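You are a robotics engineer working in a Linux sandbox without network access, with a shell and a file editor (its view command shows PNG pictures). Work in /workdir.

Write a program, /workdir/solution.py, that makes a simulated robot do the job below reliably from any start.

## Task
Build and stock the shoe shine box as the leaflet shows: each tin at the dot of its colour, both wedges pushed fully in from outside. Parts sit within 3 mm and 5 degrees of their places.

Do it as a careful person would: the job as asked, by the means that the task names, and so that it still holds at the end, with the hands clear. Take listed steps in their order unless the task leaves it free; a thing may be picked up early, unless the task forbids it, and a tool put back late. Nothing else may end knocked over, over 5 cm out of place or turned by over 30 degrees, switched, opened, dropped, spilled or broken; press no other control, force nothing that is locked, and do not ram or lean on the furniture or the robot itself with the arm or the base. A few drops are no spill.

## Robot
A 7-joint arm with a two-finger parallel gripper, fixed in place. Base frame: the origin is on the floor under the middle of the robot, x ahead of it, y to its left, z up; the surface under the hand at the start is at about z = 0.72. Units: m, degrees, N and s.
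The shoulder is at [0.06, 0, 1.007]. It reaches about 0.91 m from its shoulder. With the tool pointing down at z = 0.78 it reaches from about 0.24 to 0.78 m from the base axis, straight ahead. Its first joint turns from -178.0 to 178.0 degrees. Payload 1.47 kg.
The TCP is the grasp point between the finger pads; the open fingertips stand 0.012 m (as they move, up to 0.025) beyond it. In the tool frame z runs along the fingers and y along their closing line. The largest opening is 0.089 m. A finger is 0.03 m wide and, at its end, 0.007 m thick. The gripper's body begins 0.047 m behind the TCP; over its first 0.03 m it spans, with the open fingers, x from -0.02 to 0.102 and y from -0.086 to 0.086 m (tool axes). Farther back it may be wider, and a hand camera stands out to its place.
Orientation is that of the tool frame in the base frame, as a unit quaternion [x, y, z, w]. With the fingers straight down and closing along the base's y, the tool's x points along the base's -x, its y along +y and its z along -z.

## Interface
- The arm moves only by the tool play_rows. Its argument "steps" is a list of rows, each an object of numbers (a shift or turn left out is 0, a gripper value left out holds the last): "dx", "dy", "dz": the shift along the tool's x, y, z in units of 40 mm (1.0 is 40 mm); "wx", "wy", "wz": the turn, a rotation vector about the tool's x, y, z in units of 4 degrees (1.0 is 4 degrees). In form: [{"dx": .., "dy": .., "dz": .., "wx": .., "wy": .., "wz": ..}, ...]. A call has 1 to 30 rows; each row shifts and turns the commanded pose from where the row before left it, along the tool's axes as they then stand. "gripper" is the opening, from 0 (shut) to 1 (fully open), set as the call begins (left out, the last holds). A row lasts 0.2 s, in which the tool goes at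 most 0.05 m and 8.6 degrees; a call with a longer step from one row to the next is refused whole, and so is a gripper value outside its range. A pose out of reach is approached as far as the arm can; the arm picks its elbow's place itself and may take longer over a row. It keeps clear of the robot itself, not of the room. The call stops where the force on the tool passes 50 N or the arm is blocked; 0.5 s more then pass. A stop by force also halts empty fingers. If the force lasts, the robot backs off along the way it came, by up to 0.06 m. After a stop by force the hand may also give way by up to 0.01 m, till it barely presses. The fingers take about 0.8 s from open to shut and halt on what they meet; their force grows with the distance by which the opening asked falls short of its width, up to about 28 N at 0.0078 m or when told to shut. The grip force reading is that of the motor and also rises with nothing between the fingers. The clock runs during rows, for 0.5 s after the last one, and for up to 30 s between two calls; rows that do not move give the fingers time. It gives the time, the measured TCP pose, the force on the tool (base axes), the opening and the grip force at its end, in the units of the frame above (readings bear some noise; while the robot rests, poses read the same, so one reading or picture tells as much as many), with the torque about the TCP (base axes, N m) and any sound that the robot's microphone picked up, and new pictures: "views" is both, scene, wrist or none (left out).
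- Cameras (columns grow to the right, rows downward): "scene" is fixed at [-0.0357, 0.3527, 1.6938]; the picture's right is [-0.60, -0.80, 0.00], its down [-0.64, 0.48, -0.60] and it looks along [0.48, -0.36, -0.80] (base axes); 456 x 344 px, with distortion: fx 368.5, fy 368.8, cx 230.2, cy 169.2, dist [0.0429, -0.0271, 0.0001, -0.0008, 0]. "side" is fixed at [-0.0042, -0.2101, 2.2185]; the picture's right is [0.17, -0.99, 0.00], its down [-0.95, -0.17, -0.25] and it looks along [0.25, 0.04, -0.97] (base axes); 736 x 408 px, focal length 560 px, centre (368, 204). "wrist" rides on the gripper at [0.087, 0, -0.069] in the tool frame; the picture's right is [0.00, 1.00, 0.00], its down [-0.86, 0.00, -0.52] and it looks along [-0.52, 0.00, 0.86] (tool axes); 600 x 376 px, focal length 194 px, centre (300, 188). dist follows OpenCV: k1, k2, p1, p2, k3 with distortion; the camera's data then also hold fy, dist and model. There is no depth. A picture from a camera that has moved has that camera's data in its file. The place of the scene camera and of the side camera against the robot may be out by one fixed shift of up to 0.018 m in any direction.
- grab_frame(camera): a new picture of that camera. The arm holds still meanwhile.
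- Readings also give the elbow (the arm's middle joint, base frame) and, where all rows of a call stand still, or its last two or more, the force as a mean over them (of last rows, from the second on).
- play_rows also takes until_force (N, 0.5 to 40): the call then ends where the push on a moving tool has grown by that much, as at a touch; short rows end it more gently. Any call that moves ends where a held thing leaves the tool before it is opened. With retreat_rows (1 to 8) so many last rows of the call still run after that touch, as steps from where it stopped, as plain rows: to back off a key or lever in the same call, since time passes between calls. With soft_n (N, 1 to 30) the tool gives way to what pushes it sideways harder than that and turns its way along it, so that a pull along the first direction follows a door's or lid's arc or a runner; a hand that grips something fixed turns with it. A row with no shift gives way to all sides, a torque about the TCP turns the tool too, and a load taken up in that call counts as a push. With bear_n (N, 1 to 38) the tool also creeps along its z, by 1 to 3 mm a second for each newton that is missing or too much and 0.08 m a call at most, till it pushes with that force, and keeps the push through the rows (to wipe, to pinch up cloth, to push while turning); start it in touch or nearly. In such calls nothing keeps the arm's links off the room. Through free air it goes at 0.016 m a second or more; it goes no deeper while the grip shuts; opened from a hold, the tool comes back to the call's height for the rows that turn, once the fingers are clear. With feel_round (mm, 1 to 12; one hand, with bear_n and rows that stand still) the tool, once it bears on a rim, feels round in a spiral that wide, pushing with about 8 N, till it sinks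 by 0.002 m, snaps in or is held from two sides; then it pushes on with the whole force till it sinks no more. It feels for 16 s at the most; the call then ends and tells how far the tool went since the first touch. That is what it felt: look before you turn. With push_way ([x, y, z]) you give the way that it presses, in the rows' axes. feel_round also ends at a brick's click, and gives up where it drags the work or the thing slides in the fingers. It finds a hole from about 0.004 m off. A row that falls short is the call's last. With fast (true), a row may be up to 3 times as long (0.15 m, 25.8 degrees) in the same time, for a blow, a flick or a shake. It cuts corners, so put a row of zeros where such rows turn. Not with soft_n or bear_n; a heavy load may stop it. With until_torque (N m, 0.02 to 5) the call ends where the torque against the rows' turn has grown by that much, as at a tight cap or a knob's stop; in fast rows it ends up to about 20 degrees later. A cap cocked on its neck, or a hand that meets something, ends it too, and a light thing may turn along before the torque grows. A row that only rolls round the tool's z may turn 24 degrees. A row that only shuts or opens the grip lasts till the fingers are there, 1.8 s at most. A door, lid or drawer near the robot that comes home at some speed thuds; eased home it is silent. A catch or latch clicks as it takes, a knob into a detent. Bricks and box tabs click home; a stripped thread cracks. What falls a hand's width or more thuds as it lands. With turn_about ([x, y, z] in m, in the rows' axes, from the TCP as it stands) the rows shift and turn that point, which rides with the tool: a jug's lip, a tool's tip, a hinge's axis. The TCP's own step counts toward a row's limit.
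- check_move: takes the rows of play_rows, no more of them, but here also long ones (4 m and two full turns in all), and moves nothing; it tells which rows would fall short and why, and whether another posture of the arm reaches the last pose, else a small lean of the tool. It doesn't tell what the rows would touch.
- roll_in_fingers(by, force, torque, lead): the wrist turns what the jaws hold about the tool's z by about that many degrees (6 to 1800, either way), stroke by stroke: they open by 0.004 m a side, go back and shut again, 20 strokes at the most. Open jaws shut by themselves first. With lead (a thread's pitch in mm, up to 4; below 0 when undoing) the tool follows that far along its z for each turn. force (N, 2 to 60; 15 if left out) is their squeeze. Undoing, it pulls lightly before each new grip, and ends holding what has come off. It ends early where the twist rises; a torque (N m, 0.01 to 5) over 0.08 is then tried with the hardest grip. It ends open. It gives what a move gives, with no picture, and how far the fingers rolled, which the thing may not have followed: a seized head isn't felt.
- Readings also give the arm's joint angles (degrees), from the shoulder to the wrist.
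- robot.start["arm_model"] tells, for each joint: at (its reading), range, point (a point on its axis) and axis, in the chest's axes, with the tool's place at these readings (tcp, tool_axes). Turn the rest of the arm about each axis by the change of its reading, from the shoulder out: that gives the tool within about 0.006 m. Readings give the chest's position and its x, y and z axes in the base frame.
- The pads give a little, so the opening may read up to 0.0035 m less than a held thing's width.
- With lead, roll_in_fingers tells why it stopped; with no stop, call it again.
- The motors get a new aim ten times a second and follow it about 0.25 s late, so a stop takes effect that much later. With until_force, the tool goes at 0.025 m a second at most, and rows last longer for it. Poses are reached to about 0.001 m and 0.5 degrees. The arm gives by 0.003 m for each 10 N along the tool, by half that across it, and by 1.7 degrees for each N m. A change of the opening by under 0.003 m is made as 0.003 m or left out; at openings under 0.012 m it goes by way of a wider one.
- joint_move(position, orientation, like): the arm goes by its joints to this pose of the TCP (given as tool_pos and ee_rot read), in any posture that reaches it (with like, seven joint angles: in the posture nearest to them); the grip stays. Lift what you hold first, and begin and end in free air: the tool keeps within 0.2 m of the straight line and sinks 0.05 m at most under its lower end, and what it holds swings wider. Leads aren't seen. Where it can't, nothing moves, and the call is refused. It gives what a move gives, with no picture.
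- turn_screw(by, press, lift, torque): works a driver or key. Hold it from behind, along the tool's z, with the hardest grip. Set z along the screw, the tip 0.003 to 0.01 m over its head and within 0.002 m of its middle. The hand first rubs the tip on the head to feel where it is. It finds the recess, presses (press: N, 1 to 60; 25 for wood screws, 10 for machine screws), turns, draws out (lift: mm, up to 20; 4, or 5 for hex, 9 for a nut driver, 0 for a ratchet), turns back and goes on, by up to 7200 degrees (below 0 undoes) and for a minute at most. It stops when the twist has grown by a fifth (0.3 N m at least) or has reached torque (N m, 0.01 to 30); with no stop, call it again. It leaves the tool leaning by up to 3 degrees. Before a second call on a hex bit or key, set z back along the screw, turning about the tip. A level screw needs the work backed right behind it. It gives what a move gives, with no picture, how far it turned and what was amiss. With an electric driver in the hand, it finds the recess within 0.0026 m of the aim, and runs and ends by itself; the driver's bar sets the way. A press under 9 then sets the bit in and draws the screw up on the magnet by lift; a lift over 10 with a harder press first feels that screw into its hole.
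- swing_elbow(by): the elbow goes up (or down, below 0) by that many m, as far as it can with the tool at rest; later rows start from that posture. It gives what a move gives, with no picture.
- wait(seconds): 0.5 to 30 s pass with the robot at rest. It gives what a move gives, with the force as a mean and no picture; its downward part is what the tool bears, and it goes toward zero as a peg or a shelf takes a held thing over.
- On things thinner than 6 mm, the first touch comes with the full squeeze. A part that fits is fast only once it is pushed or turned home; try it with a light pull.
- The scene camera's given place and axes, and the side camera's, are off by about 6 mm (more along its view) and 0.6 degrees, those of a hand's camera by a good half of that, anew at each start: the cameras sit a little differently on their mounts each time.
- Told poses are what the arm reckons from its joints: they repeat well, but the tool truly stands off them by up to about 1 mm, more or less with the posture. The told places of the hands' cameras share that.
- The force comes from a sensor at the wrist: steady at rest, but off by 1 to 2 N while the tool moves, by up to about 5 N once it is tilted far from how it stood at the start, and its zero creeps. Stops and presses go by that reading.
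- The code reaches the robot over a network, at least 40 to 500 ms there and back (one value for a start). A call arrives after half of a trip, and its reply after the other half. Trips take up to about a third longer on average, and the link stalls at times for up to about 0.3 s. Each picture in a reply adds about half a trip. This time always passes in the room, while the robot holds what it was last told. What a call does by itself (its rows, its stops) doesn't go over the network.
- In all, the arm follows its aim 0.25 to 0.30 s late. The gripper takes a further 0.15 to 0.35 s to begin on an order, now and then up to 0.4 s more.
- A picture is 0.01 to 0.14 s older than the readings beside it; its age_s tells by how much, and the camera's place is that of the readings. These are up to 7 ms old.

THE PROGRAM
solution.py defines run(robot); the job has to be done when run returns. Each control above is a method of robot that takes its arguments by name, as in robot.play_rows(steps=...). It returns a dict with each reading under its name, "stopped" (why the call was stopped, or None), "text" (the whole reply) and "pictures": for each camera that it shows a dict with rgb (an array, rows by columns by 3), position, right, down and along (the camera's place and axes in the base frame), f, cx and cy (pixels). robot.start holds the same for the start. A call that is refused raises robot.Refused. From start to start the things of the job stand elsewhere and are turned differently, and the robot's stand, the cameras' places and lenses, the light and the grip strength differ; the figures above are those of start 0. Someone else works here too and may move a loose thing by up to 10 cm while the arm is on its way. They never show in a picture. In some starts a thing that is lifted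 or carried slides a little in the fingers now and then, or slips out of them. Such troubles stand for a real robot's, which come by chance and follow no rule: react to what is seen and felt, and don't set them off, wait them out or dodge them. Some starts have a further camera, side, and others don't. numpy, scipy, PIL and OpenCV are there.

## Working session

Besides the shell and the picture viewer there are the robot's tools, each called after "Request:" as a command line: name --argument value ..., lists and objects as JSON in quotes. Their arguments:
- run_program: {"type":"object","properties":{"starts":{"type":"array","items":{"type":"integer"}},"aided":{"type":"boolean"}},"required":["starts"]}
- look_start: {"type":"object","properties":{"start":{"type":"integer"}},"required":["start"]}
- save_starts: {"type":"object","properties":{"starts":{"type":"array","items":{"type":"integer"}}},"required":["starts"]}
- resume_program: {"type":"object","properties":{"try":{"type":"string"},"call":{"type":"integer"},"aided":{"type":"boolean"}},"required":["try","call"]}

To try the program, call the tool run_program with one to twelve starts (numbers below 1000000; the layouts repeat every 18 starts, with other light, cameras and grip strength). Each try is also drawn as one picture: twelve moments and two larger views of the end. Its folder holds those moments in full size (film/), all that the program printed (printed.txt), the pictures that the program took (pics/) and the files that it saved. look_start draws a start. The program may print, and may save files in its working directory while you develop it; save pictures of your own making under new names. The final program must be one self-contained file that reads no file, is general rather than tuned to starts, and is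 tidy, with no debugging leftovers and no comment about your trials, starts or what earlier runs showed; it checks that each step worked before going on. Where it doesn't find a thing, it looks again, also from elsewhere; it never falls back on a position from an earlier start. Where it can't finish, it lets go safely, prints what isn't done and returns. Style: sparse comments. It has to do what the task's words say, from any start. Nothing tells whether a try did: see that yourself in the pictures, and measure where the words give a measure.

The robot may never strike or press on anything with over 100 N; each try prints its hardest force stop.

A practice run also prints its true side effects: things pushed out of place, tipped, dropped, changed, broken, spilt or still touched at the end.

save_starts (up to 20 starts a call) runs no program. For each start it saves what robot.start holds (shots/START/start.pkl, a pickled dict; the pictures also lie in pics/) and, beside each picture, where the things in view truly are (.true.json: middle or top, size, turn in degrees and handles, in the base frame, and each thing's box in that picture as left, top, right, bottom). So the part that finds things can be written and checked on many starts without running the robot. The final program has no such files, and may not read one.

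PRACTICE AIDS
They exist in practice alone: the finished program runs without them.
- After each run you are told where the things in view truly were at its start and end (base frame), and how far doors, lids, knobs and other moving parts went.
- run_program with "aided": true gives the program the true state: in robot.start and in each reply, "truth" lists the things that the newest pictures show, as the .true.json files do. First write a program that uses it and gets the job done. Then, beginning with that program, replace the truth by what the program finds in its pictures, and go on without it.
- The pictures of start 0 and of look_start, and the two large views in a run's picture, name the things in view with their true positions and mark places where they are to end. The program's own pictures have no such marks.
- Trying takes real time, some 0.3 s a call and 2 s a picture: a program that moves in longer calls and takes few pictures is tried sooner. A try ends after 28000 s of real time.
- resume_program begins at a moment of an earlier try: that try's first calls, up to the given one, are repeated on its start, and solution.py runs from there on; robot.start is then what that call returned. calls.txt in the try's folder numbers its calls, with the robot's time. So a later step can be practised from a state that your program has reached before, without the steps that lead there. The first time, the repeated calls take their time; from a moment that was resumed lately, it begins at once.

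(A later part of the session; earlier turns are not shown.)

```bash
cd /workdir && cat src/g_grasp.py
```

```text
# ---------------------------------------------------------------- planning grips

# The tool's pose is given in the part's frame after the spin. The fingers may shut by slack more than the width.
Grip = namedtuple("Grip", "spin tool width slack")
# With no stop, the part goes to its seat.
Move = namedtuple("Move", "grip stop spin")


def remoteness(points):
    return np.abs(np.linalg.norm((points - SHOULDER)[..., :2], axis=-1) - 0.48)


def holds(part):
    """Tool poses in reach, square to the part or not, in which the pads get hold of it, with widths; firmest first."""
    skin, normals = apply(part.T, part.shape.skin) - part.centre, part.shape.normal @ part.T[:3, :3].T
    asides, found = np.linspace(-1, 1, 21) * (part.shape.radius + 0.008), []
    for yaw, lean, roll in itertools.product(range(0, 180, 12), range(-48, 49, 12), range(-24, 25, 12)):
        axes = (turn(Z, yaw) @ turn(Y, lean) @ turn(X, roll) @ DOWN)[:3, :3]
        local, facing = skin @ axes, np.outer((-1, 1), normals @ axes[:, 1]).clip(0, 1) ** 6
        for aside, depth in itertools.product(asides, (0.004, 0.007, 0.012, 0.02)):
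            under = np.abs(local[:, 0] - aside) < 0.0155
            tip = local[under, 2].min(initial=1) + depth
            between = under & (local[:, 2] < tip)
            if between.any():
                points = local[between]
                sides = np.array([[points[:, 1].min()], [points[:, 1].max()]])
                touch = facing[:, between] * np.exp(-np.abs(points[:, 1] - sides) / 0.004) + 1e-9
                area, width = touch.sum(1).min() * part.shape.grain ** 2, np.ptp(sides)
                skew = angle(np.diff(touch @ points / touch.sum(1, keepdims=True), axis=0)[0], Y)
                if area > 20 * MM ** 2 and 0.006 < width < 0.075 and skew < 25:
                    tool = pose(part.centre, axes) @ shift(aside, sides.mean(), tip - finger_reach(width))
                    cost = ((skew / 15) ** 2 + (lean / 45) ** 2 + min(2, (aside / 0.03) ** 2) + abs(aside) / 0.05
                            - np.log(min(area, 250 * MM ** 2)))
                    found += [(cost, tool @ turn(Z, side), width) for side in (0, 180)]
    found.sort(key=lambda hold: hold[0])
    return [hold[1:] for hold, joints in zip(found, postures([hold[1] for hold in found])) if not np.isnan(joints[0])]


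class Site:
    """A pose in which a part lies or is to lie, and the grips with which the hand can take it or leave it there.

    The part comes in along way, over the length run. The fingers open by play.
    """
    BACK = 0.04

    def __init__(self, bench, part, T, way=-Z, run=0.0, play=PLAY):
        self.bench, self.part, self.T, self.way, self.run, self.play, self.tried = bench, part, T, way, run, play, {}
        self.obstacles = bench.standing(part) + bench.cradles + bench.fixtures
        self.tools = T @ part.kind.spins[:, None] @ part.kind.grips[0]
        reach = finger_reach(part.kind.grips[1])
        across, level, down = np.moveaxis(np.abs(self.tools[..., 2, :3]), -1, 0)
        lowest = self.tools[..., 2, 3] - reach * down - 0.0155 * across - part.kind.grips[1] / 2 * level
        housing = self.tools[..., 2, 3] + 0.047 * down - 0.05 * level - 0.02 * across
        bottom = Body(part.name, part.shape, T).bottom
        fair = (self.tools[..., 2, 2] < 0.05) & (lowest > bottom - 0.008) & (housing > TABLE_HEIGHT + 0.01)
        joints = postures(self.tools[fair])
        spare = np.minimum(joints - JOINT_LIMITS[:, 0], JOINT_LIMITS[:, 1] - joints)
        strain = np.maximum(0, 1 - spare[:, [1, 3, 5, 6]] / 20)
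        lean = np.degrees(np.arccos(down[fair].clip(0, 1)))
        cost = ((lean / 34) ** 2 + (np.maximum(0, lean - 55) / 10) ** 2 + (level[fair] / 0.25) ** 2
                + (strain ** 2).sum(1) + np.abs(joints[:, 6]) / 400 + np.abs(joints[:, 4]) / 200)
        self.costs = np.full(fair.shape, np.inf)
        self.costs[fair] = np.nan_to_num(cost, nan=np.inf)
        self.least = self.costs.min(0)

    def room(self, tool, width, limit=0.005):
        """The free distance around the hand on its ways in and out, up to the limit; none if out of reach."""
        def narrowed(limit, *movers):
            for a, b in itertools.product(movers, self.obstacles):
                limit = a.gap(b, limit) if limit > MM else 0
            return limit

        limit = narrowed(limit, *(Body("hand", hand_shape(width + wider), tool) for wider in (self.play, 0)))
        if limit > MM:
            ends = [tool @ shift(z=-self.BACK), pose(-self.run * self.way) @ tool]
            joints = postures([tool] + [shift(z=rise) @ T for T in ends for rise in (0, 0.06, 0.12)])
            if np.isnan(joints).any() or np.ptp(joints, axis=0).max() > 60:
                return 0
            limit = min(limit, narrowed(0.015, forearm_at(tool, joints[0])) - 0.01)
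            on_the_way = ends + [(tool + ends[0]) / 2]
            limit = narrowed(limit, *(Body("hand", hand_shape(width + self.play), T) for T in on_the_way))
        return limit

    def best(self, grip):
        """The least cost of that grip here, and the spin of the part that has it."""
        if grip not in self.tried:
            self.tried[grip] = np.inf, None
            for spin in np.argsort(self.costs[:, grip])[:10]:
                if self.costs[spin, grip] < self.tried[grip][0]:
                    self.bench.effort += 1
                    room = self.room(self.tools[spin, grip], self.part.kind.grips[1][grip])
                    cost = self.costs[spin, grip] + ((0.005 - room) / 0.003) ** 2
                    if room > 1.2 * MM and cost < self.tried[grip][0]:
                        self.tried[grip] = cost, self.part.kind.spins[spin]
            self.least[grip] = self.tried[grip][0]
        return self.tried[grip]

    def move_to(self, goal, grip):
        tools, widths, _ = self.part.kind.grips
        stop = None if goal.run else goal.T
        return Move(Grip(self.best(grip)[1], tools[grip], widths[grip], 0.004), stop, goal.best(grip)[1])


class Planner(Bench):
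    """Finds a grip that takes a part to its seat, or to a free spot from which another grip does."""
    effort = 0

    def pair(self, start, goal, effort):
        """The best grip for both sites and its cost, as far as that many tries tell."""
        kind, best, last = start.part.kind, (np.inf, None), self.effort + effort
        bounds = start.least + goal.least + kind.grips[2]
        for grip in np.argsort(bounds).tolist():
            if bounds[grip] >= best[0] or self.effort > last:
                break
            if not kind.admits(grip):
                start.least[grip] = goal.least[grip] = np.inf
            elif start.best(grip)[0] < np.inf:
                cost = start.best(grip)[0] + goal.best(grip)[0] + kind.grips[2][grip]
                best = min(best, (cost, grip), key=lambda c: c[0])
        return best

    def openness(self, part, points):
        """How far the points are from the other things, as seen from above."""
        taken = np.vstack([apply(b.T, b.shape.probes) for b in self.standing(part) + self.cradles])
        return KDTree(taken[:, :2]).query(points[..., :2])[0]

    def stops(self, part, rests, count=3):
        """Poses on free spots of the mat in which the part stays where it is put."""
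        (x0, y0, _), (x1, y1, height) = MAT.bounds
        xs, ys = np.arange(x0 + 0.01, x1 - 0.005, 0.01), np.arange(y0 + 0.01, y1 - 0.005, 0.01)
        spots = box(xs, ys, [height])
        places = apply(self.frame, spots)
        free = self.openness(part, places).reshape(len(xs), len(ys))
        remote = remoteness(places) + 0.3 * np.linalg.norm(places - part.centre, axis=1)
        for rest, period, _ in rests:
            for yaw in range(0, period, 30):
                T = turn(Z, yaw) @ rest
                cells = np.round(apply(T, part.shape.probes)[:, :2] / 0.01).astype(int)
                middle = np.abs(cells).max(0)
                footprint = np.zeros(2 * middle + 1, bool)
                footprint[tuple((cells + middle).T)] = True
                clear = ndimage.minimum_filter(free, footprint=footprint, mode="constant").ravel()
                merit = np.where(clear > 0.018, np.minimum(clear, 0.09) - 0.2 * remote, -np.inf)
                for _ in range(count):
                    if merit.max() > -np.inf:
                        spot = spots[merit.argmax()]
                        merit[np.linalg.norm(spots - spot, axis=1) < 0.09] = -np.inf
                        yield self.frame @ pose(spot) @ T

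    def perches(self, part):
        bodies = [Body(part.name, part.shape, self.plate.T @ perch) for perch in part.kind.perches]
        return [body.T for body in bodies if all(body.gap(other, 0) > -0.002 for other in self.standing(part))]

    def plan_aside(self, part, ghosts):
        """If the part would be hard to take with these bodies in place, a move that gets it out of their way."""
        def shut_in(T):
            site = Site(self, part, T)
            site.obstacles += ghosts
            return site

        here = shut_in(part.T)
        cost = self.pair(here, here, 300)[0]
        if cost > 8:
            start = Site(self, part, part.T)
            beside = [pose(d * self.frame[:3, 0]) @ part.T for d in (0.013, 0.02)] if part.kind is BAR_KIND else []
            for places in (beside, self.stops(part, part.kind.steady[:1])):
                moves = [(*self.pair(start, goal, 60), goal) for goal in map(shut_in, places)]
                least, grip, goal = min(moves + [(np.inf, None, None)], key=lambda move: move[0])
                log('aside', part.name, cost, least, len(moves))  #D
                if least < 8:
                    break
            if least < cost - 3:
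                return start.move_to(goal, grip)
        return None

    def plan(self, part, seat):
        """The first move on the cheapest way to the seat; None if there is no way."""
        start = Site(self, part, part.T)
        sites = [start, seat]
        direct = self.pair(start, seat, 600)
        if direct[0] > 8:
            sites += [Site(self, part, T) for T in [*self.stops(part, part.kind.steady), *self.perches(part)]]
        costs = np.array([[(a.least + b.least + part.kind.grips[2]).min() + 2 for b in sites] for a in sites])
        costs[0, 1], grips = direct[0] + 2, {(0, 1): direct[1]}
        last = self.effort + 8000
        while self.effort < last:
            lengths, before = dijkstra(costs, indices=0, return_predecessors=True)
            if lengths[1] == np.inf:
                break
            way = [1]
            while way[0]:
                way.insert(0, int(before[way[0]]))
            untried = [move for move in zip(way, way[1:]) if move not in grips]
            if not untried:
                log('plan', part.name, way, round(lengths[1], 2), 'effort', self.effort - last + 8000, len(sites))  #D
                return start.move_to(sites[way[1]], grips[0, way[1]])
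            (a, b), self.effort = untried[0], self.effort + 1
            cost, grips[a, b] = self.pair(sites[a], sites[b], 150)
            costs[a, b] = cost + 2
            costs = self.raise_bounds(costs, sites, grips, (a, b))
        return None

    @staticmethod
    def raise_bounds(costs, sites, grips, changed):
        for i in changed:
            for j, other in enumerate(sites):
                bound = (sites[i].least + other.least + other.part.kind.grips[2]).min() + 2
                for move in {(i, j), (j, i)} - set(grips):
                    costs[move] = bound
        return costs

    def plan_rescue(self, part):
        """A move by whatever hold the pads can get: into the open, and as near to a steady rest as can be."""
        kind, here = part.kind, Site(self, part, part.T)
        grips = [Grip(AS_IS, inv(part.T) @ tool, width, width - 0.003) for tool, width in holds(part)]
        tools = np.reshape([grip.tool for grip in grips], (-1, 4, 4))

        @lru_cache(None)
        def free(i):
            return here.room(part.T @ tools[i], grips[i].width) > 1.2 * MM and kind.clears(tools[i], grips[i].width)

        def crowding(T):
            return -self.openness(part, apply(T, part.shape.corners)).min()

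        rests = [rest for rest, *_ in kind.steady] + [kind.tipped(rest, part.T) for rest, *_ in kind.steady]
        rests += [kind.resting(pose(axes=(inv(self.frame) @ part.T)[:3, :3]), 0)]
        choices = [sorted(self.stops(part, [(rest, 360, 1)]), key=crowding) for rest in rests]
        for stops in filter(None, choices + [[T] for T in self.perches(part)]):
            spin = max(kind.spins, key=lambda spin: stops[0][2, :3] @ spin[:3, :3] @ part.T[2, :3])
            _, level, down = (stops[0] @ spin @ tools)[:, 2, :3].T
            for i in itertools.islice(filter(free, np.flatnonzero((down < -0.55) & (np.abs(level) < 0.5))), 60):
                for T in stops:
                    if here.room(T @ spin @ tools[i], grips[i].width) > 2 * MM:
                        return Move(grips[i], T, spin)
        return None
```

```bash
cd /workdir && cat src/e_move.py && grep -n "class Part" -A75 src/f_scene.py
```

```text
DOWN = pose(axes=np.diag([1, -1, -1]))
ROOM = 0.02
LEVERS = (0.6, 0.5, 0.3, 0.4, 0.2, 0.3, 0.15)


def outward(point):
    return unit((point - SHOULDER) * (1, 1, 0))


class Mover(Arm):
    """Moves the hand, and what it holds, clear of the bodies that it knows. Sideways it moves only over the floor."""

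    def __init__(self, robot):
        super().__init__(robot)
        self.fixtures, self.parts = [Body("column", COLUMN, np.eye(4))], []

    def standing(self, *apart_from):
        return [b for b in self.parts if b.T is not None and b is not self.held and b not in apart_from]

    def load(self, tool):
        return [Body("load", self.held.shape, tool @ self.hold)] if self.held else []

    def room(self, joints, limit):
        """The free distance around the hand, its load and the forearm, up to the limit."""
        tool = tool_at(joints)
        movers = [Body("hand", hand_shape(self.opening), tool), forearm_at(tool, joints)] + self.load(tool)
        for a, b in itertools.product(movers, self.standing() + self.fixtures + [self.floor]):
            limit = a.gap(b, limit)
        return limit

    def over(self, tool):
        """The lowest pose above this one from which the hand is free to move off."""
        tools = [shift(z=rise) @ tool for rise in np.arange(0, 0.3, 0.01)]
        for higher, joints in zip(tools, postures(tools)):
            if not np.isnan(joints[0]):
                tool = higher
                if self.room(joints, ROOM) >= ROOM:
                    break
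        return tool

    def clear_way(self, stops, room):
        """Whether the way through these postures keeps off things and refused postures, as far as its ends allow."""
        way = []
        for a, b in zip(stops, stops[1:]):
            way += list(np.linspace(a, b, int(np.radians(np.abs(b - a)) @ LEVERS / 0.025) + 2))
        for off in (np.abs(way - joints).max(1) for joints in self.refused):
            if off.min() < 0.9 * min(15, off[0], off[-1]):
                return False
        ends = [(tool_at(q)[:3, 3], self.room(q, room)) for q in (way[0], way[-1])]
        for joints in way[len(way) // 2::4] + way:
            place = tool_at(joints)[:3, 3]
            need = min([room] + [free - 2 * MM + 0.1 * np.linalg.norm(place - end) for end, free in ends])
            if self.room(joints, need) < need:
                return False
        return True

    @staticmethod
    def raised(tool, height):
        inward = -outward(tool[:3, 3])
        steps = sorted(np.arange(-0.1, 0.3, 0.02), key=abs)
        joints = postures([pose(s * inward + max(0, height - tool[2, 3]) * Z) @ tool for s in steps])
        return [q for q in joints if not np.isnan(q[0])][:1]

    def detours(self, goal, end):
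        yield []
        for rise in (0.03, 0.07, 0.12, 0.18, 0.25, 0.32):
            height = max(self.tool[2, 3], goal[2, 3]) + rise
            first, second = self.raised(self.tool, height), self.raised(goal, height)
            yield from (first, second, first + second)
        first, second = ([np.array([q[0], 0, q[2], 90, 0, 90, q[6]])] for q in (self.joints, end))
        yield from (first, second, first + second)

    def route(self, goal):
        end = postures(goal)[0]
        if np.isnan(end[0]):
            raise Trouble("the pose is out of reach")
        for room in (0.025, 0.018, 0.012, 0.008):
            for by_way_of in self.detours(goal, end):
                if self.clear_way([self.joints] + by_way_of + [end], room):
                    return by_way_of + [end]
        raise Trouble("there is no free way")

    def travel(self, goal):
        for stop in self.route(goal):
            legs = int((np.abs(stop - self.joints) / (55, 90, 90, 90, 70, 90, 120)).max()) + 1
            for joints in np.linspace(self.joints, stop, legs + 1)[1:]:
                self.swing(joints)

    def rise(self):
        self.slide(self.over(self.aim))

    def creep(self, goal, slack=0.0):
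        if not self.slide(goal, until_force=6) and np.linalg.norm((goal - self.tool)[:3, 3]) > slack:
            raise Trouble("the hand met something on its way")

    def vantages(self, target, distance, yaw):
        """Tool poses that show the target, best first. At yaw, the camera's side of the hand is to point."""
        out = outward(target)
        sight = CAMERA[:3, 3] + distance * unit(np.array([-0.25, 0, 1]))
        asides, leans, backs = (0, 20, -20, 45, -45, 75, -75, 110, -110, 180), (0, 12, -12, 24, 36, 48), (0, 0.05, 0.1)
        choices = sorted(itertools.product(asides, leans, backs), key=lambda c: abs(c[0]) / 2 + abs(c[1]) + 400 * c[2])
        tools = np.array([pose(target) @ turn(np.cross(out, Z), lean) @ turn(Z, yaw + aside) @ DOWN
                          @ pose(-sight - back * Z) for aside, lean, back in choices])
        return (T for T, q in zip(tools, postures(tools)) if not np.isnan(q[0]) and self.room(q, ROOM) >= ROOM)

    def look_at(self, target, distance, yaws):
        """Views of the target from those of these sides that the hand can get to."""
        views = []
        for yaw in yaws:
            for tool in itertools.islice(self.vantages(target, distance, yaw), 1):
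                self.travel(tool)
                views.append(self.look())
        return views
```

```bash
cd /workdir && cat src/f_scene.py
```

```text
# ---------------------------------------------------------------- finding things

Guess = namedtuple("Guess", "merit T")


def ranked(guesses):
    return sorted(guesses, key=lambda guess: -guess.merit)


def distinct(guesses, points, spacing):
    """The guesses, best first, in which these points of the part lie elsewhere than in any better one."""
    kept = []
    for guess in ranked(guesses):
        if all(np.abs(apply(guess.T, points) - apply(other.T, points)).max() > spacing for other in kept):
            kept.append(guess)
    return kept


class Bench(Mover):
    """Keeps track of what lies where. frame is at the middle of the plate's top, with its x away from the robot."""
    REGION = (-0.24, 0.26), (-0.68, 0.52)
    PLAIN, FOUND, SURE, LIKELY, GONE = 0.72, 0.58, 0.5, 0.38, 0.12
    MOUNT_PLAY = (4, 4, 4, 0.4, 0.4, 0.4)

    def __init__(self, robot):
        super().__init__(robot)
        self.plate, self.frame = Part("base plate", Kind(PLATE, [])), shift(z=TABLE_HEIGHT - TABLE.bounds[1, 2])
        self.plate.seated, self.cradles, self.supports = True, [], []
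        self.sides = itertools.cycle((0, 50, -50))

    @property
    def facing(self):
        return heading(self.frame[:3, 0])

    @property
    def floor(self):
        """What may stand about unseen; it is as high as a panel while one of them is not found."""
        if not self.supports:
            return Body("floor", ANYWHERE, shift(z=TABLE_HEIGHT))
        found = sum(part.kind is PANEL_KIND and part.T is not None for part in self.parts)
        return Body("floor", STRAYS if found == 2 else UNSEEN, self.frame)

    def ground(self, x, y):
        """The height of the plate, the mat or the table, against the plate's top."""
        low, high = MAT.bounds
        inside = np.minimum(np.minimum(x - low[0], high[0] - x), high[1] - np.abs(y))
        off_plate = (np.abs(x) > PLATE.bounds[1, 0]) | (np.abs(y) > PLATE.bounds[1, 1])
        return off_plate * (low[2] + (high[2] - low[2]) * np.clip(0.5 + inside / 0.03, 0, 1))

    def hiding(self, body):
        return self.standing(body) + self.cradles + (self.load(self.tool) if body is not self.held else [])

    def judge(self, body, T, views, loose, reaches=(6, 4, 2.5, 2), axes=None):
        """Fits the body near T. Returns how well the pictures then bear it out, and its pose."""
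        others = self.hiding(body)
        views, _ = best_views(body.shape, T, views, others)
        T, quality = fit(body.shape, T, views, loose, others, reaches, self.frame[:3, :3] if axes is None else axes)
        return quality * min(1, colour_fit(body.shape, T, views, others) / 0.33), T

    def favourite(self, body, starts, *options):
        """Judges the body from each start, a pose with a handicap. Returns the result that wins."""
        fits = [self.judge(body, T, *options) for T, _ in starts]
        self.merits = np.array([f[0] for f in fits])  #D
        return fits[np.argmax([merit - handicap for (merit, _), (_, handicap) in zip(fits, starts)])]

    def plausibility(self, part, T):
        """How well a loose part can lie so: borne by other things, and inside none but a hole or its cradle."""
        body, others = Body(part.name, part.shape, T), self.standing(part, self.plate)
        if any(np.linalg.norm(body.centre - other.centre) < 0.012 for other in others):
            return 0
        own = [c for c in self.cradles if c.shape is part.kind.cradle]
        gaps = {b: body.gap(b, 0.006) for b in others + self.supports + self.cradles + [self.plate]}
        near, points = [b for b in gaps if gaps[b] < 0.006], apply(T, part.shape.probes)
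        local = apply(inv(self.plate.T), points)
        in_hole = ((local[:, None, :2] > HOLES[:, 0]) & (local[:, None, :2] < HOLES[:, 1])).all(2).any(1)
        held_up = any(gaps[b] < -0.004 for b in own) or (local[in_hole, 2] < -0.004).any()
        gaps[self.plate] = PLATE.distance(local[~in_hole]).min(initial=0)
        depth = max(-gap - 0.004 * (b in others) for b, gap in gaps.items() if b not in own)
        if held_up:
            borne = True
        elif len(near) == 1 and near[0] not in others + self.cradles:
            borne = part.kind.odds(T)
        else:
            touches = [b.shape.distance(apply(inv(b.T), points)) < 0.007 for b in near]
            touching = points[np.any(touches + [0 * in_hole], axis=0)]
            base = np.float32((touching - body.centre)[:, :2] / MM)
            borne = len(base) and cv2.pointPolygonTest(cv2.convexHull(base), (0, 0), True) > -6
        return np.clip(1.6 - depth / 0.006, 0, 1) * (1 if borne else 0.7)

    def weigh(self, part, T, views, loose=(6, 6, 4, 5, 5, 6)):
        """Judges a guess at a loose part. It counts for less if the views show little of it."""
        others = self.hiding(part)
        views, shown = best_views(part.shape, T, views, others)
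        merit, T = self.judge(part, T, views, loose) if views else (0, T)
        merit *= min(1, 0.5 + 0.22 * shown) * 0.85 ** part.misses_at(T) * bristle_fit(part.shape, T, views, others)
        return Guess(merit * (part.kind.odds(T) or 0.88) * self.plausibility(part, T), T)

    def search(self, part, scan, rests, count):
        """Guesses at the part, if it lies in one of these ways."""
        peaks = [Guess(score * 0.9 ** rank, T) for rest, period, _ in rests for rank, (score, T)
                 in enumerate(scan.candidates(part.shape, rest, period, 6, self.standing(part)))]
        return [self.weigh(part, T, scan.views) for _, T in ranked(peaks)[:count]]

    def vary(self, part, guesses, count, views, changes):
        """Adds new fits that begin from the best guesses, changed about the part's middle."""
        middle = pose(part.shape.centre)
        return guesses + [self.weigh(part, T @ middle @ change @ inv(middle), views, (5, 5, 5, 7, 7, 7))
                          for _, T in distinct(guesses, part.shape.bounds, 0.005)[:count] for change in changes(T)]

    def guesses(self, part, scan):
        return [guess for rest in part.kind.rests for guess in self.vary(
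            part, self.search(part, scan, [rest], 6), 2, scan.views, lambda T: (AS_IS, turn(T[2, :3], 180)))]

    def choose(self, part, guesses, views):
        """The best guess. A nearly upright part is taken to be upright, unless the pictures clearly say otherwise."""
        merit, T = ranked([Guess(0, None)] + guesses)[0]
        if merit and part.kind in TIN_KINDS.values():
            T = max(T, T @ turn(Z, 180), key=lambda T: label_votes(T, views, self.hiding(part)))
        if merit and angle(T[:3, 2], Z) < 25:
            middle = pose(apply(T, part.shape.centre))
            straight = middle @ turn(unit(np.cross(T[:3, 2], Z)), angle(T[:3, 2], Z)) @ inv(middle) @ T
            other = self.weigh(part, straight, views, (4, 4, 4, 0.2, 0.2, 4))
            if other.merit > merit - 0.08:
                return Guess(max(merit, other.merit), other.T)
        return Guess(merit, T)

    def guess_near(self, part, views, place, reach):
        """The best guess around a place. If the part isn't plainly at rest, it may lean on other things."""
        def shakes(size, count):
            scale = size * MM * np.repeat((1, 1.5 / part.shape.radius), 3)
            return lambda _: [twist(scale * rng.normal(size=6)) for _ in range(count)]

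        rng = np.random.default_rng(0)
        region = [(middle - reach, middle + reach) for middle in apply(inv(self.frame), place)[:2]]
        found = self.guesses(part, Scan(views, self.frame, *region, self.ground))
        if self.choose(part, found, views).merit < self.PLAIN:
            pitch = np.clip(part.shape.radius / 18, 0.0025, 0.0045)
            flat = Scan(views, self.frame, *region, lambda x, y: 0 * x + TABLE.bounds[1, 2], pitch)
            found = self.vary(part, found, 3, views, shakes(5, 10)) + self.search(part, flat, part.kind.leans, 100)
            flips = [turn(X, a) for a in (90, 180, 270)] + [turn(Y, 180), turn(Z, 180)]
            found = self.vary(part, found, 4, views, lambda _: flips)
            for size in (5, 4, 3, 5, 4, 3, 3, 2):
                found = self.vary(part, found, 4, views, shakes(size, 6))
        return self.choose(part, found, views)

    def spot_plate(self, view):
        scan = Scan([view], self.frame, (0, 0.85), (-0.7, 0.7), lambda x, y: 0 * x)
        found = [Guess(*self.judge(self.plate, T @ turn(Z, yaw), [view], (15, 15, 10, 1, 1, 4), (8, 5, 3, 2)))
                 for _, T in scan.candidates(PLATE, AS_IS, 360, 4) for yaw in (0, 180)]
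        log('plate', [round(f[0], 2) for f in found])  #D
        return ranked(found + [Guess(0, None)])[0]

    def find_plate(self):
        """Finds the plate and fits the camera's mount on it. Returns the views that show it."""
        bearing = heading(outward(self.tool[:3, 3]))
        for aside in (0, 35, -35, 70, -70, 15, -15):
            self.travel(pose(SHOULDER) @ turn(Z, bearing + aside) @ shift(0.42, 0, 0.08) @ turn(Y, -15) @ DOWN)
            View.mount, view = AS_IS, self.look()
            merit, T = self.spot_plate(view)
            if merit > self.SURE:
                self.settle(T)
                views = self.look_at(T[:3, 3], 0.26, self.facing + np.array([-110, -40, 40, 110]))
                if self.fit_mount(view, views) > self.FOUND:
                    return views
        raise Trouble("the base plate was not found")

    def settle(self, T):
        """Takes T as the plate's pose, and puts the furniture around it."""
        self.plate.T = T
        self.frame = pose(T[:3, 3]) @ turn(Z, heading(T[:3, 0] * np.sign(T[:3, 0] @ outward(T[:3, 3]))))
        self.supports = [Body("support", shape, self.frame) for shape in (MAT, TABLE, CORNER_STOPS)]
        self.fixtures[1:] = self.supports + [Body("leaflets", LEAFLETS, self.frame)]

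    def fit_mount(self, first, views):
        """Fits the plate, as the first view shows it, and the camera's mount together. Returns how well."""
        View.pine = pine_colour(self.plate.T, [first] + views)
        seen, fits = inv(first.T) @ self.plate.T, []
        for x, y in itertools.product((0, -0.008, 0.008), repeat=2):
            View.mount = shift(x, y)
            loose = (8, 8, 8, 0.3, 0.3, 3) + (5, 5, 6, 0.4, 0.4, 0.4)
            T, merit = fit(PLATE, first.T @ seen, views, loose, reaches=(12, 8, 5, 3))
            fits.append((merit, T, View.mount))
        _, T, View.mount = max(fits, key=lambda f: f[0])
        T, merit = fit(PLATE, T, views, (5, 5, 5, 0.3, 0.3, 2) + self.MOUNT_PLAY, reaches=(4, 2.5, 2, 2))
        log('mount', np.array([f[0] for f in fits]), round(merit, 2), show(T), show(View.mount))  #D
        self.settle(T)
        return merit

    def touch_plate(self, views):
        """Fixes the plate's height, and with it the mount's, by touch."""
        T = self.plate.T
        spot = pose(apply(T, (0.07, 0.015, 0))) @ turn(Z, heading(outward(T[:3, 3]))) @ DOWN @ shift(z=-finger_reach(0))
        self.grip(0)
        self.travel(self.over(spot))
        above = self.aim
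        self.slide(shift(z=0.03) @ spot)
        touched = not self.slide(shift(z=-0.018) @ spot, 0.003, until_force=3)
        lower = spot[2, 3] - self.tool[2, 3]
        self.slide(above)
        self.grip(FULL_OPENING)
        if touched and abs(lower) < 0.017:
            View.mount = pose(lower * CAMERA[2, :3]) @ View.mount
            loose = (5, 5, 0.01, 0.1, 0.1, 2) + self.MOUNT_PLAY
            T, _ = fit(PLATE, shift(z=-lower) @ T, views, loose, reaches=(4, 2.5, 2, 2))
        log('calibrated', touched, lower * 1e3, show(T), show(View.mount))  #D
        self.settle(T)

    def sweep(self, views=()):
        """Looks over the whole bench, each time from another side."""
        spots = [(0.11, 0.33), (-0.05, 0.33), (-0.05, 0.12), (0.11, 0.12), (0.11, -0.12), (-0.05, -0.12),
                 (-0.05, -0.32), (0.11, -0.32), (0.11, -0.5), (-0.05, -0.5)]
        yaw, views = self.facing + next(self.sides), list(views)
        for x, y in spots:
            views += self.look_at(apply(self.frame, (x, y, -0.02)), 0.28, [yaw])
        return Scan(views or [self.look()], self.frame, *self.REGION, self.ground)

    def identify(self, parts, scan):
        for part in parts:
            part.merit, part.T = self.choose(part, self.guesses(part, scan), scan.views)
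            if part.T is not None and part.merit < self.LIKELY:
                part.lose()

    def survey(self, parts):
        """Finds the plate and these parts. Returns the colours of the dots."""
        if RESUME: return restore(self, parts)  #D
        views = self.find_plate()
        self.touch_plate(views)
        dots = self.read_dots(views)
        self.parts, self.cradles = [self.plate] + parts, [Body("cradle", BAR_RESTS, self.frame)]
        self.identify(parts, self.sweep(views))
        log('found', np.array([p.merit for p in parts]), dots)  #D
        for part in parts:
            if part.T is None:
                continue
            if part.merit < self.SURE or (part.kind in BRUSH_KINDS.values() and not part.upright):
                part.lose()
                self.look_for(part)
        self.regain()
        self.cradles += [Body("cradle", p.kind.cradle, p.T) for p in self.standing() if p.kind.cradle and p.upright]
        return dots

    def read_dots(self, views):
        """The colours of the dots beside the tin slots."""
        seen = [colour_at(apply(self.plate.T, MM * slab(ring(2, DOT_X, y, 8), [0])), views) for _, y in TIN_SLOTS]
        log('dots', np.array([[likeness(s, c) for c in TINS] for s in seen]))  #D
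        return max(itertools.permutations(TINS),
                   key=lambda order: sum(np.log(likeness(s, c) + 1e-6) for s, c in zip(seen, order)))

    def recheck(self, views, near, within, least):
        """Loses the loose parts around a place that these views no longer bear out."""
        for part in self.standing():
            skin = apply(part.T, part.shape.skin[::5])
            if not part.seated and np.linalg.norm((part.centre - near)[:2]) < within:
                clear = [view for view in views if view.shows(skin, self.hiding(part)).mean() > 0.8]
                if clear:
                    merit, T = self.judge(part, part.T, clear, (2, 2, 1, 1, 1, 2))
                    if merit < 0.3: log('  recheck', part.name, round(merit, 2), show(inv(part.T) @ T))  #D
                    if merit < least or (merit > self.LIKELY and apart(T, part.T, part.shape.centre)[0] > 0.005):
                        log('recheck loses', part.name, merit)  #D
                        part.lose()

    def look_round(self, place, distance):
        below = np.r_[place[:2], self.frame[2, 3]]
        return self.look_at(below, distance, self.facing + np.array([-70, 0, 70])) or [self.look()]

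    def look_closer(self, part, guess, views):
        log('  lead', part.name, round(guess.merit, 2), show(inv(self.frame) @ guess.T))  #D
        place = apply(guess.T, part.shape.centre)
        return self.guess_near(part, views + self.look_round(place, 0.2), place, part.shape.radius + 0.04)

    def sightings(self, part):
        """Guesses at a lost part: around its last place, then over the whole bench."""
        if part.last_place is not None:
            views = self.look_round(part.last_place, 0.25)
            self.recheck(views, part.last_place, 0.2, 0.3)
            guess = self.guess_near(part, views, part.last_place, max(0.2, part.shape.radius + 0.1))
            yield self.look_closer(part, guess, views) if self.GONE < guess.merit < self.PLAIN else guess
        scan = self.sweep()
        for guess in distinct(self.guesses(part, scan), part.shape.centre, 0.04)[:3]:
            yield self.look_closer(part, guess, scan.views)

    def look_for(self, part):
        best = Guess(self.LIKELY, None)
        for guess in self.sightings(part):
            best = ranked([best, guess])[0]
            if best.merit > self.FOUND:
                break
        part.merit, part.T, part.last_place = *best, None
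        log('sought', part.name, round(part.merit, 2), part.T is not None and show(inv(self.frame) @ part.T))  #D

    def regain(self):
        """Looks for whatever has gone from its place, so that the hand does not run into it."""
        for part in self.parts * 2:
            if part.T is None and part.last_place is not None:
                self.look_for(part)
```

```bash
cd /workdir && grep -n "class Part" -A70 src/*.py | grep -v "^src/t" | head -120; cat src/d_arm.py
```

```text
src/b_shapes.py:220:class Part(Body):
src/b_shapes.py-221-    """T is None while its place is not known. misses are the places where it was reached for in vain."""
src/b_shapes.py-222-
src/b_shapes.py-223-    def __init__(self, name, kind):
src/b_shapes.py-224-        super().__init__(name, kind.shape)
src/b_shapes.py-225-        self.kind, self.seated, self.last_place, self.merit, self.misses = kind, False, None, 0, []
src/b_shapes.py-226-
src/b_shapes.py-227-    @property
src/b_shapes.py-228-    def upright(self):
src/b_shapes.py-229-        return angle(self.T[:3, 2], Z) < 20
src/b_shapes.py-230-
src/b_shapes.py-231-    def lose(self):
src/b_shapes.py-232-        self.last_place, self.T = self.centre, None
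src/b_shapes.py-233-
src/b_shapes.py-234-    def misses_at(self, T):
src/b_shapes.py-235-        return sum(np.linalg.norm(apply(T, self.shape.centre) - place) < 0.012 for place in self.misses)
src/b_shapes.py-236-
src/b_shapes.py-237-    def miss(self):
src/b_shapes.py-238-        self.misses.append(self.centre)
src/b_shapes.py-239-        self.lose()


# ---------------------------------------------------------------- the arm

SHOULDER = np.array([0.06, 0, 1.007])
JOINT_POINTS = SHOULDER + MM * np.array([(0, 0, 0), (0, 0, 0), (0, 0, 293), (52.5, 0, 293), (-25, 0, 635.5),
                                         (-25, 0, 635.5), (-101, 0, 732.5)])
STRETCHED = pose(SHOULDER + (-0.101, 0, 0.8823), np.diag([-1, -1, 1]))
JOINT_LIMITS = np.array([(-165, 165), (-100, 105), (-1, 1), (40, 172), (-150, 150), (14, 135), (-165, 165)])
FULL_OPENING = 0.089


class Trouble(Exception):
    """A step did not go as planned."""


def tool_at(joints):
    T = np.eye(4)
    for point, axis, q in zip(JOINT_POINTS, (Z, Y, Z, Y, Z, Y, Z), joints):
        T = T @ pose(point) @ turn(axis, q) @ pose(-point)
    return T @ STRETCHED


def forearm_at(tool, joints):
    T = tool @ inv(STRETCHED)
    for i, axis in ((6, Z), (5, Y)):
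        T = T @ pose(JOINT_POINTS[i]) @ turn(axis, -joints[i]) @ pose(-JOINT_POINTS[i])
    return Body("forearm", FOREARM, T @ pose(JOINT_POINTS[5]))


def postures(tools):
    """Joint angles with the elbow straight up for each tool pose; NaN where there are none."""
    tools = np.reshape(tools, (-1, 4, 4))
    tcp, x, z = tools[:, :3, 3] - SHOULDER, tools[:, :3, 0], tools[:, :3, 2]
    upper, fore = np.hypot(0.0525, 0.293), np.hypot(0.0775, 0.3425)
    upper_lean, fore_lean = np.arctan2(0.0525, 0.293), np.arctan2(-0.0775, 0.3425)
    forearm = unit((tcp - 0.2468 * z) * (1, 1, 0))
    for _ in range(14):
        y6 = unit(np.cross(forearm, z))
        x6 = np.cross(y6, z)
        wrist = tcp + 0.076 * x6 - 0.2468 * z
        out = unit(wrist * (1, 1, 0))
        cosine = ((wrist ** 2).sum(1) - upper ** 2 - fore ** 2) / (2 * upper * fore)
        bend = np.arccos(np.clip(cosine, -1, 1))
        q2 = (np.arctan2((wrist * out).sum(1), wrist[:, 2]) - upper_lean
              - np.arctan2(fore * np.sin(bend), upper + fore * np.cos(bend)))
        q4 = bend + upper_lean - fore_lean
        before, forearm = forearm, np.sin(q2 + q4)[:, None] * out + np.cos(q2 + q4)[:, None] * Z

    def between(a, b, axis):
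        return np.arctan2((np.cross(a, b) * axis).sum(1), (a * b).sum(1))

    joints = np.degrees(np.c_[np.arctan2(out[:, 1], out[:, 0]), q2, 0 * q2, q4, between(np.cross(Z, out), y6, forearm),
                              between(forearm, z, y6), between(-x6, x, z)])
    valid = ((joints > JOINT_LIMITS[:, 0]) & (joints < JOINT_LIMITS[:, 1])).all(1)
    joints[~valid | (np.linalg.norm(before - forearm, axis=1) > 0.003)] = np.nan
    return joints


class Arm:
    """Wraps the robot's controls. aim is the commanded pose, hold the held part's pose in the tool's frame."""

    def __init__(self, robot):
        self.robot = robot
        self.read(robot.start)
        self.aim, self.refused = self.tool, []
        self.held, self.hold, self.width = None, None, None

    def read(self, reply):
        self.tool = pose(reply["tool_pos"], Rotation.from_quat(reply["ee_rot"]).as_matrix())
        self.joints, self.opening = np.array(reply["joint angles"], float), reply["opening"]
        self.stopped = reply["stopped"]
        self.reply, self.force = reply, np.array(reply["force"], float)  #D

    def slide(self, goal, step=0.015, **options):
        """Goes straight to the goal. Returns whether it got there without a stop."""
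        start, way, spin = self.aim, goal[:3, 3] - self.aim[:3, 3], rotvec(inv(self.aim) @ goal)
        n = int(max(np.linalg.norm(way) / step, np.degrees(np.linalg.norm(spin)) / 4)) + 1
        rows = []
        for i in range(n):
            axes = (start @ twist(np.r_[0, 0, 0, spin * i / n]))[:3, :3]
            values = np.r_[way @ axes / 0.04, np.degrees(spin) / 4] / n
            rows.append(dict(zip(("dx", "dy", "dz", "wx", "wy", "wz"), values.tolist())))
        for i in range(0, n, 30):
            self.read(self.robot.play_rows(steps=rows[i:i + 30], **options))
            if self.stopped:
                break
        done = min(1, (self.tool - start)[:3, 3] @ way / (way @ way + 1e-9)) if self.stopped else 1
        self.aim = pose(done * way) @ start @ twist(np.r_[0, 0, 0, spin * max(0, done)])
        self.check()
        return not self.stopped

    def recentre(self):
        """After a stop the hand may have given way aside. Back in free air, the aim is set by where it stands."""
        distance, degrees = apart(self.tool, self.aim, np.zeros(3))
        if distance > 0.001 or degrees > 0.7:
            log('  recentre', show(inv(self.aim) @ self.tool))  #D
            self.aim = self.tool

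    def swing(self, joints, halvings=3):
        goal = tool_at(joints)
        try:
            self.read(self.robot.joint_move(position=goal[:3, 3].tolist(), like=joints.tolist(),
                                            orientation=Rotation.from_matrix(goal[:3, :3]).as_quat().tolist()))
        except self.robot.Refused as refusal:
            log('refused', halvings, self.joints, joints, refusal)  #D
            if not halvings:
                self.refused.append(joints)
                raise Trouble(f"a move was refused: {refusal}")
            self.swing((self.joints + joints) / 2, halvings - 1)
            return self.swing(joints, halvings - 1)
        self.aim = self.tool if self.stopped else goal
        self.check()
        if self.stopped:
            raise Trouble(f"a move was {self.stopped}")

    def grip(self, opening):
        self.read(self.robot.play_rows(steps=[{}], gripper=float(np.clip(opening / FULL_OPENING, 0, 1))))

    def look(self):
        return View(self.robot.grab_frame(camera="wrist")["pictures"]["wrist"], self.opening)

    def check(self):
        if self.held and self.opening < self.width - 0.005:
            self.grip(0)
            self.width = self.opening
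            if self.opening < 0.003:
                part, self.held = self.held, None
                part.T = self.tool @ self.hold
                part.lose()
                raise Trouble(f"the {part.name} slipped out of the fingers")
```

```bash
cd /workdir && export OMP_NUM_THREADS=1 OPENBLAS_NUM_THREADS=1 && cat src/ed.py && grep -n "def apart" -A8 src/a_geom.py && cat src/dev.py | head -90 && cat src/t17.py
```

```text
def sub(p,*pairs):
    p='/workdir/src/'+p;s=open(p).read()
    for a,b in zip(pairs[::2],pairs[1::2]):
        assert a in s,(p,a);s=s.replace(a,b)
    open(p,'w').write(s)
def between(p,a,b,new):
    p='/workdir/src/'+p;s=open(p).read();i=s.index(a);j=s.index(b,i) if b else len(s);open(p,'w').write(s[:i]+new+s[j:])
81:def apart(A, B, point):
82-    """How far two poses differ: the distance at a point of theirs, and the angle."""
83-    return np.linalg.norm(apply(A, point) - apply(B, point)), np.degrees(np.linalg.norm(rotvec(inv(A) @ B)))
84-
85-
86-def heading(v):
87-    return np.degrees(np.arctan2(v[1], v[0]))
88-
89-
import sys,json,glob,os,pickle
sys.path.insert(0,'/workdir/src')
for f in sorted(glob.glob('/workdir/src/[a-h]_*.py')): exec(compile(open(f).read(),f,'exec'))
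from util import loadpic,ORG
dump=lambda *a:None
log=print
np.set_printoptions(precision=3,suppress=True,linewidth=170)
CAMT=pose((.0865,0,-.0701),np.array([[0,1,0],[-.8558,0,-.5173],[-.5173,0,.8558]]).T)
def loadview(path,opening=.089):
    c=loadpic(path);T=pose(c['position'],np.c_[c['right'],c['down'],c['along']]);v=View(c,opening);v.path=path;return v
def draw(v,bodies,s=3,pad=12,others=(),size=None,gamma=.75,full=False):
    im=cv2.resize((255*(v.rgb[...,::-1]/255)**gamma).astype('u1'),None,fx=s,fy=s,interpolation=cv2.INTER_CUBIC);allp=[]
    for b in bodies:
        _,px,_=v.outline(b.shape,b.T,others);allp.append(px)
        for p in px:cv2.circle(im,tuple(int(k) for k in np.round(((p+.5)*s-.5)*4)),4,(255,0,255),-1,cv2.LINE_AA,2)
    allp=np.vstack(allp)
    if full or not len(allp):out=im
    else:
        lo=np.maximum((allp.min(0)-pad)*s,0).astype(int);hi=((allp.max(0)+pad)*s).astype(int);out=im[lo[1]:hi[1],lo[0]:hi[0]]
    out=out[::-1,::-1]
    if size:
        k=min(size[0]/out.shape[1],size[1]/out.shape[0]);out=cv2.resize(out,None,fx=k,fy=k,interpolation=cv2.INTER_AREA)[:size[1],:size[0]]
        out=np.pad(out,((0,size[1]-out.shape[0]),(0,size[0]-out.shape[1]),(0,0)))
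    return np.ascontiguousarray(out)
def sheet(ims,cols,out='/workdir/v/m.png'):
    ims=list(ims)
    while len(ims)%cols:ims.append(ims[0]*0)
    cv2.imwrite(out,np.vstack([np.hstack(ims[i:i+cols]) for i in range(0,len(ims),cols)]))

def surveys(): return sorted(glob.glob('/workdir/runs/00[78]_start*'),key=lambda d:int(d.split('start')[-1])%18)
def layout(d): return int(d.rstrip('/').split('start')[-1])%18
def load_run(d): return [loadview(p) for p in sorted(glob.glob(d+'/pics/*wrist.png'))]
def truth(n):
    seen={}
    for f in glob.glob(f'/workdir/shots/{n}/pics/*.true.json'):
        for t in json.load(open(f))['things']: seen[(t['name'],tuple(np.round(t['centre'],2)))]=t
    return list(seen.values())
keep=lambda *a:None
# offline: put a part at a random place in a given rest, and plan its step: t17.py name rest count [seed]
s_=open('/workdir/src/t12.py').read();exec(s_[:s_.index("if __name__")])
import io,contextlib
name,ri,count=sys.argv[1],int(sys.argv[2]),int(sys.argv[3]);rng=np.random.default_rng(int(sys.argv[4]) if len(sys.argv)>4 else 0)
log=lambda *a,**k:None
runs=['016_start%d'%k for k in (57,58,62,63,66,69,70)]
for it in range(count):
    run=runs[it%7];j=resume(run);S=sum(j.steps,[]);idx=max(i for i,s in enumerate(S) if name in s.name)
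    n=[st['n'] for st in map(eval,open(f'/workdir/runs/{run}/states.txt')) if all(st['seats'][:idx]) and not st['seats'][idx]][-1]
    j=resume(run,n);seat=sum(j.steps,[])[idx];step=[t for t in j.steps if seat in t][0];p=[p for p in seat.choices if not p.seated][0]
    a,b=apply(inv(j.frame),p.centre if p.T is not None else p.last_place if p.last_place is not None else seat.T[:3,3]),apply(inv(j.frame),seat.T[:3,3])
    for _ in range(3000):
        xy=(a+(b-a)*rng.random())[:2]+rng.normal(0,.05,2);T=j.frame@shift(*xy,float(j.ground(xy[0],xy[1])))@turn(Z,rng.random()*360)@p.kind.rests[ri][0]
        if min(Body('',p.shape,shift(z=.001)@T).gap(o,.001) for o in j.standing(p)+j.cradles+j.fixtures)>0 and abs(xy[0])<.17:break
    else:print('no place');continue
    p.T=T;t=time.time();j.review=lambda *a:None
    try:
        with contextlib.redirect_stdout(io.StringIO()):j.complete(step)
        r='ok'
    except Trouble as e:r='FAIL '+str(e)
    print(run[-2:],(xy*1e3).round(),r,round(time.time()-t),'s', '; '.join(o.split('tilt ')[1] for o in out if name in o),flush=True)
```

```bash
cd /workdir && export OMP_NUM_THREADS=1 OPENBLAS_NUM_THREADS=1 && cat src/t12.py | head -50; cat src/build.py; grep -n "def restore" -B3 -A25 src/*.py | head -80
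```

```text
# offline: restore a state of a run and plan on from there on the mock: t12.py run n
exec(open('/workdir/src/mock.py').read())
src=open('/workdir/src/t9.py').read();exec(src[src.index('class J(Job)'):src.index('verbose=')]);del J.survey
def resume(run,n=None):
    global RESUME,out
    L=[eval(l) for l in open(f'/workdir/runs/{run}/states.txt')];RESUME=[s for s in L if n is None or s['n']==n][0];out=[]
    j=J(Mock(int(run.split('start')[1])%18));j.prepare();q=postures(j.aim)[0];np.isnan(q[0]) or j.swing(q);return j
def rel(j,T):return show(inv(j.frame)@T)
if __name__=='__main__':
    j=resume(sys.argv[1],int(sys.argv[2]) if len(sys.argv)>2 else None)
    try:j.build()
    except Trouble as e:print('STOPPED',e)
    print('; '.join(out))
import sys,glob
final='final' in sys.argv
s=''.join(open(f).read() for f in sorted(glob.glob('/workdir/src/[a-h]_*.py')))
args=[a for a in sys.argv[1:] if a!='final']
if args and args[0]=='resume':
    st=[l for l in open(f'/workdir/runs/{args[1]}/states.txt') if l.startswith("{'n': %s,"%args[2])][0].strip()
    s=s.replace('RESUME = None','RESUME = '+st);args=args[3:]
for f in args: s+='\n\n'+open('/workdir/src/'+f).read()
if final: s=''.join(l for l in s.splitlines(True) if not l.rstrip().endswith('#D'))
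compile(s,'solution.py','exec');open('/workdir/solution.py','w').write(s);print(len(s.splitlines()),'lines')
src/a_geom.py-28-    st = dict(n=n, mount=L(View.mount), pine=L(View.pine), frame=L(job.frame), aim=L(job.aim), parts=[(L(p.T), p.seated) for p in job.parts], dots=job.dots,  #D
src/a_geom.py-29-              cradles=[([p.kind.cradle for p in job.parts].index(c.shape), L(c.T)) for c in job.cradles[1:]], seats=[job.parts.index(s.part) if s.part else None for t in job.steps for s in t])  #D
src/a_geom.py-30-    open('states.txt', 'a').write(repr(st) + '\n'); log('state', n, job.reply['time_s'])  #D
src/a_geom.py:31:def restore(job, parts):  #D
src/a_geom.py-32-    job.parts = [job.plate] + parts; View.mount, View.pine = np.array(RESUME['mount']), np.float32(RESUME['pine']); job.settle(np.array(RESUME['parts'][0][0])); job.aim = np.array(RESUME['aim'])  #D
src/a_geom.py-33-    for p, (T, s) in zip(job.parts, RESUME['parts']): p.T, p.seated = T and np.array(T), s  #D
src/a_geom.py-34-    job.cradles = [Body('cradle', BAR_RESTS, job.frame)] + [Body('cradle', job.parts[i].kind.cradle, np.array(T)) for i, T in RESUME['cradles']]  #D
src/a_geom.py-35-    return RESUME['dots']  #D
src/a_geom.py-36-MM = 1e-3
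src/a_geom.py-37-X, Y, Z = np.eye(3)
src/a_geom.py-38-FILLET = [(1, 0), (0.87, 0.5), (0.5, 0.87), (0, 1)]
src/a_geom.py-39-
src/a_geom.py-40-
src/a_geom.py-41-# ---------------------------------------------------------------- poses and shapes
src/a_geom.py-42-
src/a_geom.py-43-def pose(position=(0, 0, 0), axes=np.eye(3)):
src/a_geom.py-44-    T = np.eye(4)
src/a_geom.py-45-    T[:3, :3], T[:3, 3] = axes, position
src/a_geom.py-46-    return T
src/a_geom.py-47-
src/a_geom.py-48-
src/a_geom.py-49-def shift(x=0, y=0, z=0):
src/a_geom.py-50-    return pose((x, y, z))
src/a_geom.py-51-
src/a_geom.py-52-
src/a_geom.py-53-def turn(axis, degrees):
src/a_geom.py-54-    return pose(axes=cv2.Rodrigues(np.radians(degrees) * np.asarray(axis, float))[0])
src/a_geom.py-55-
src/a_geom.py-56-
--
src/x_154.py-1-_restore = restore
src/x_154.py:2:def restore(job, parts):
src/x_154.py-3-    d = _restore(job, parts); job.aim = job.tool
src/x_154.py-4-    p = max((p for p in job.parts if p.name == 'end panel'), key=lambda p: apply(inv(job.frame), p.centre)[1])
src/x_154.py-5-    p.T = job.frame @ shift(0.03, 0.15, 0); p.lose()
src/x_154.py-6-    return d
```

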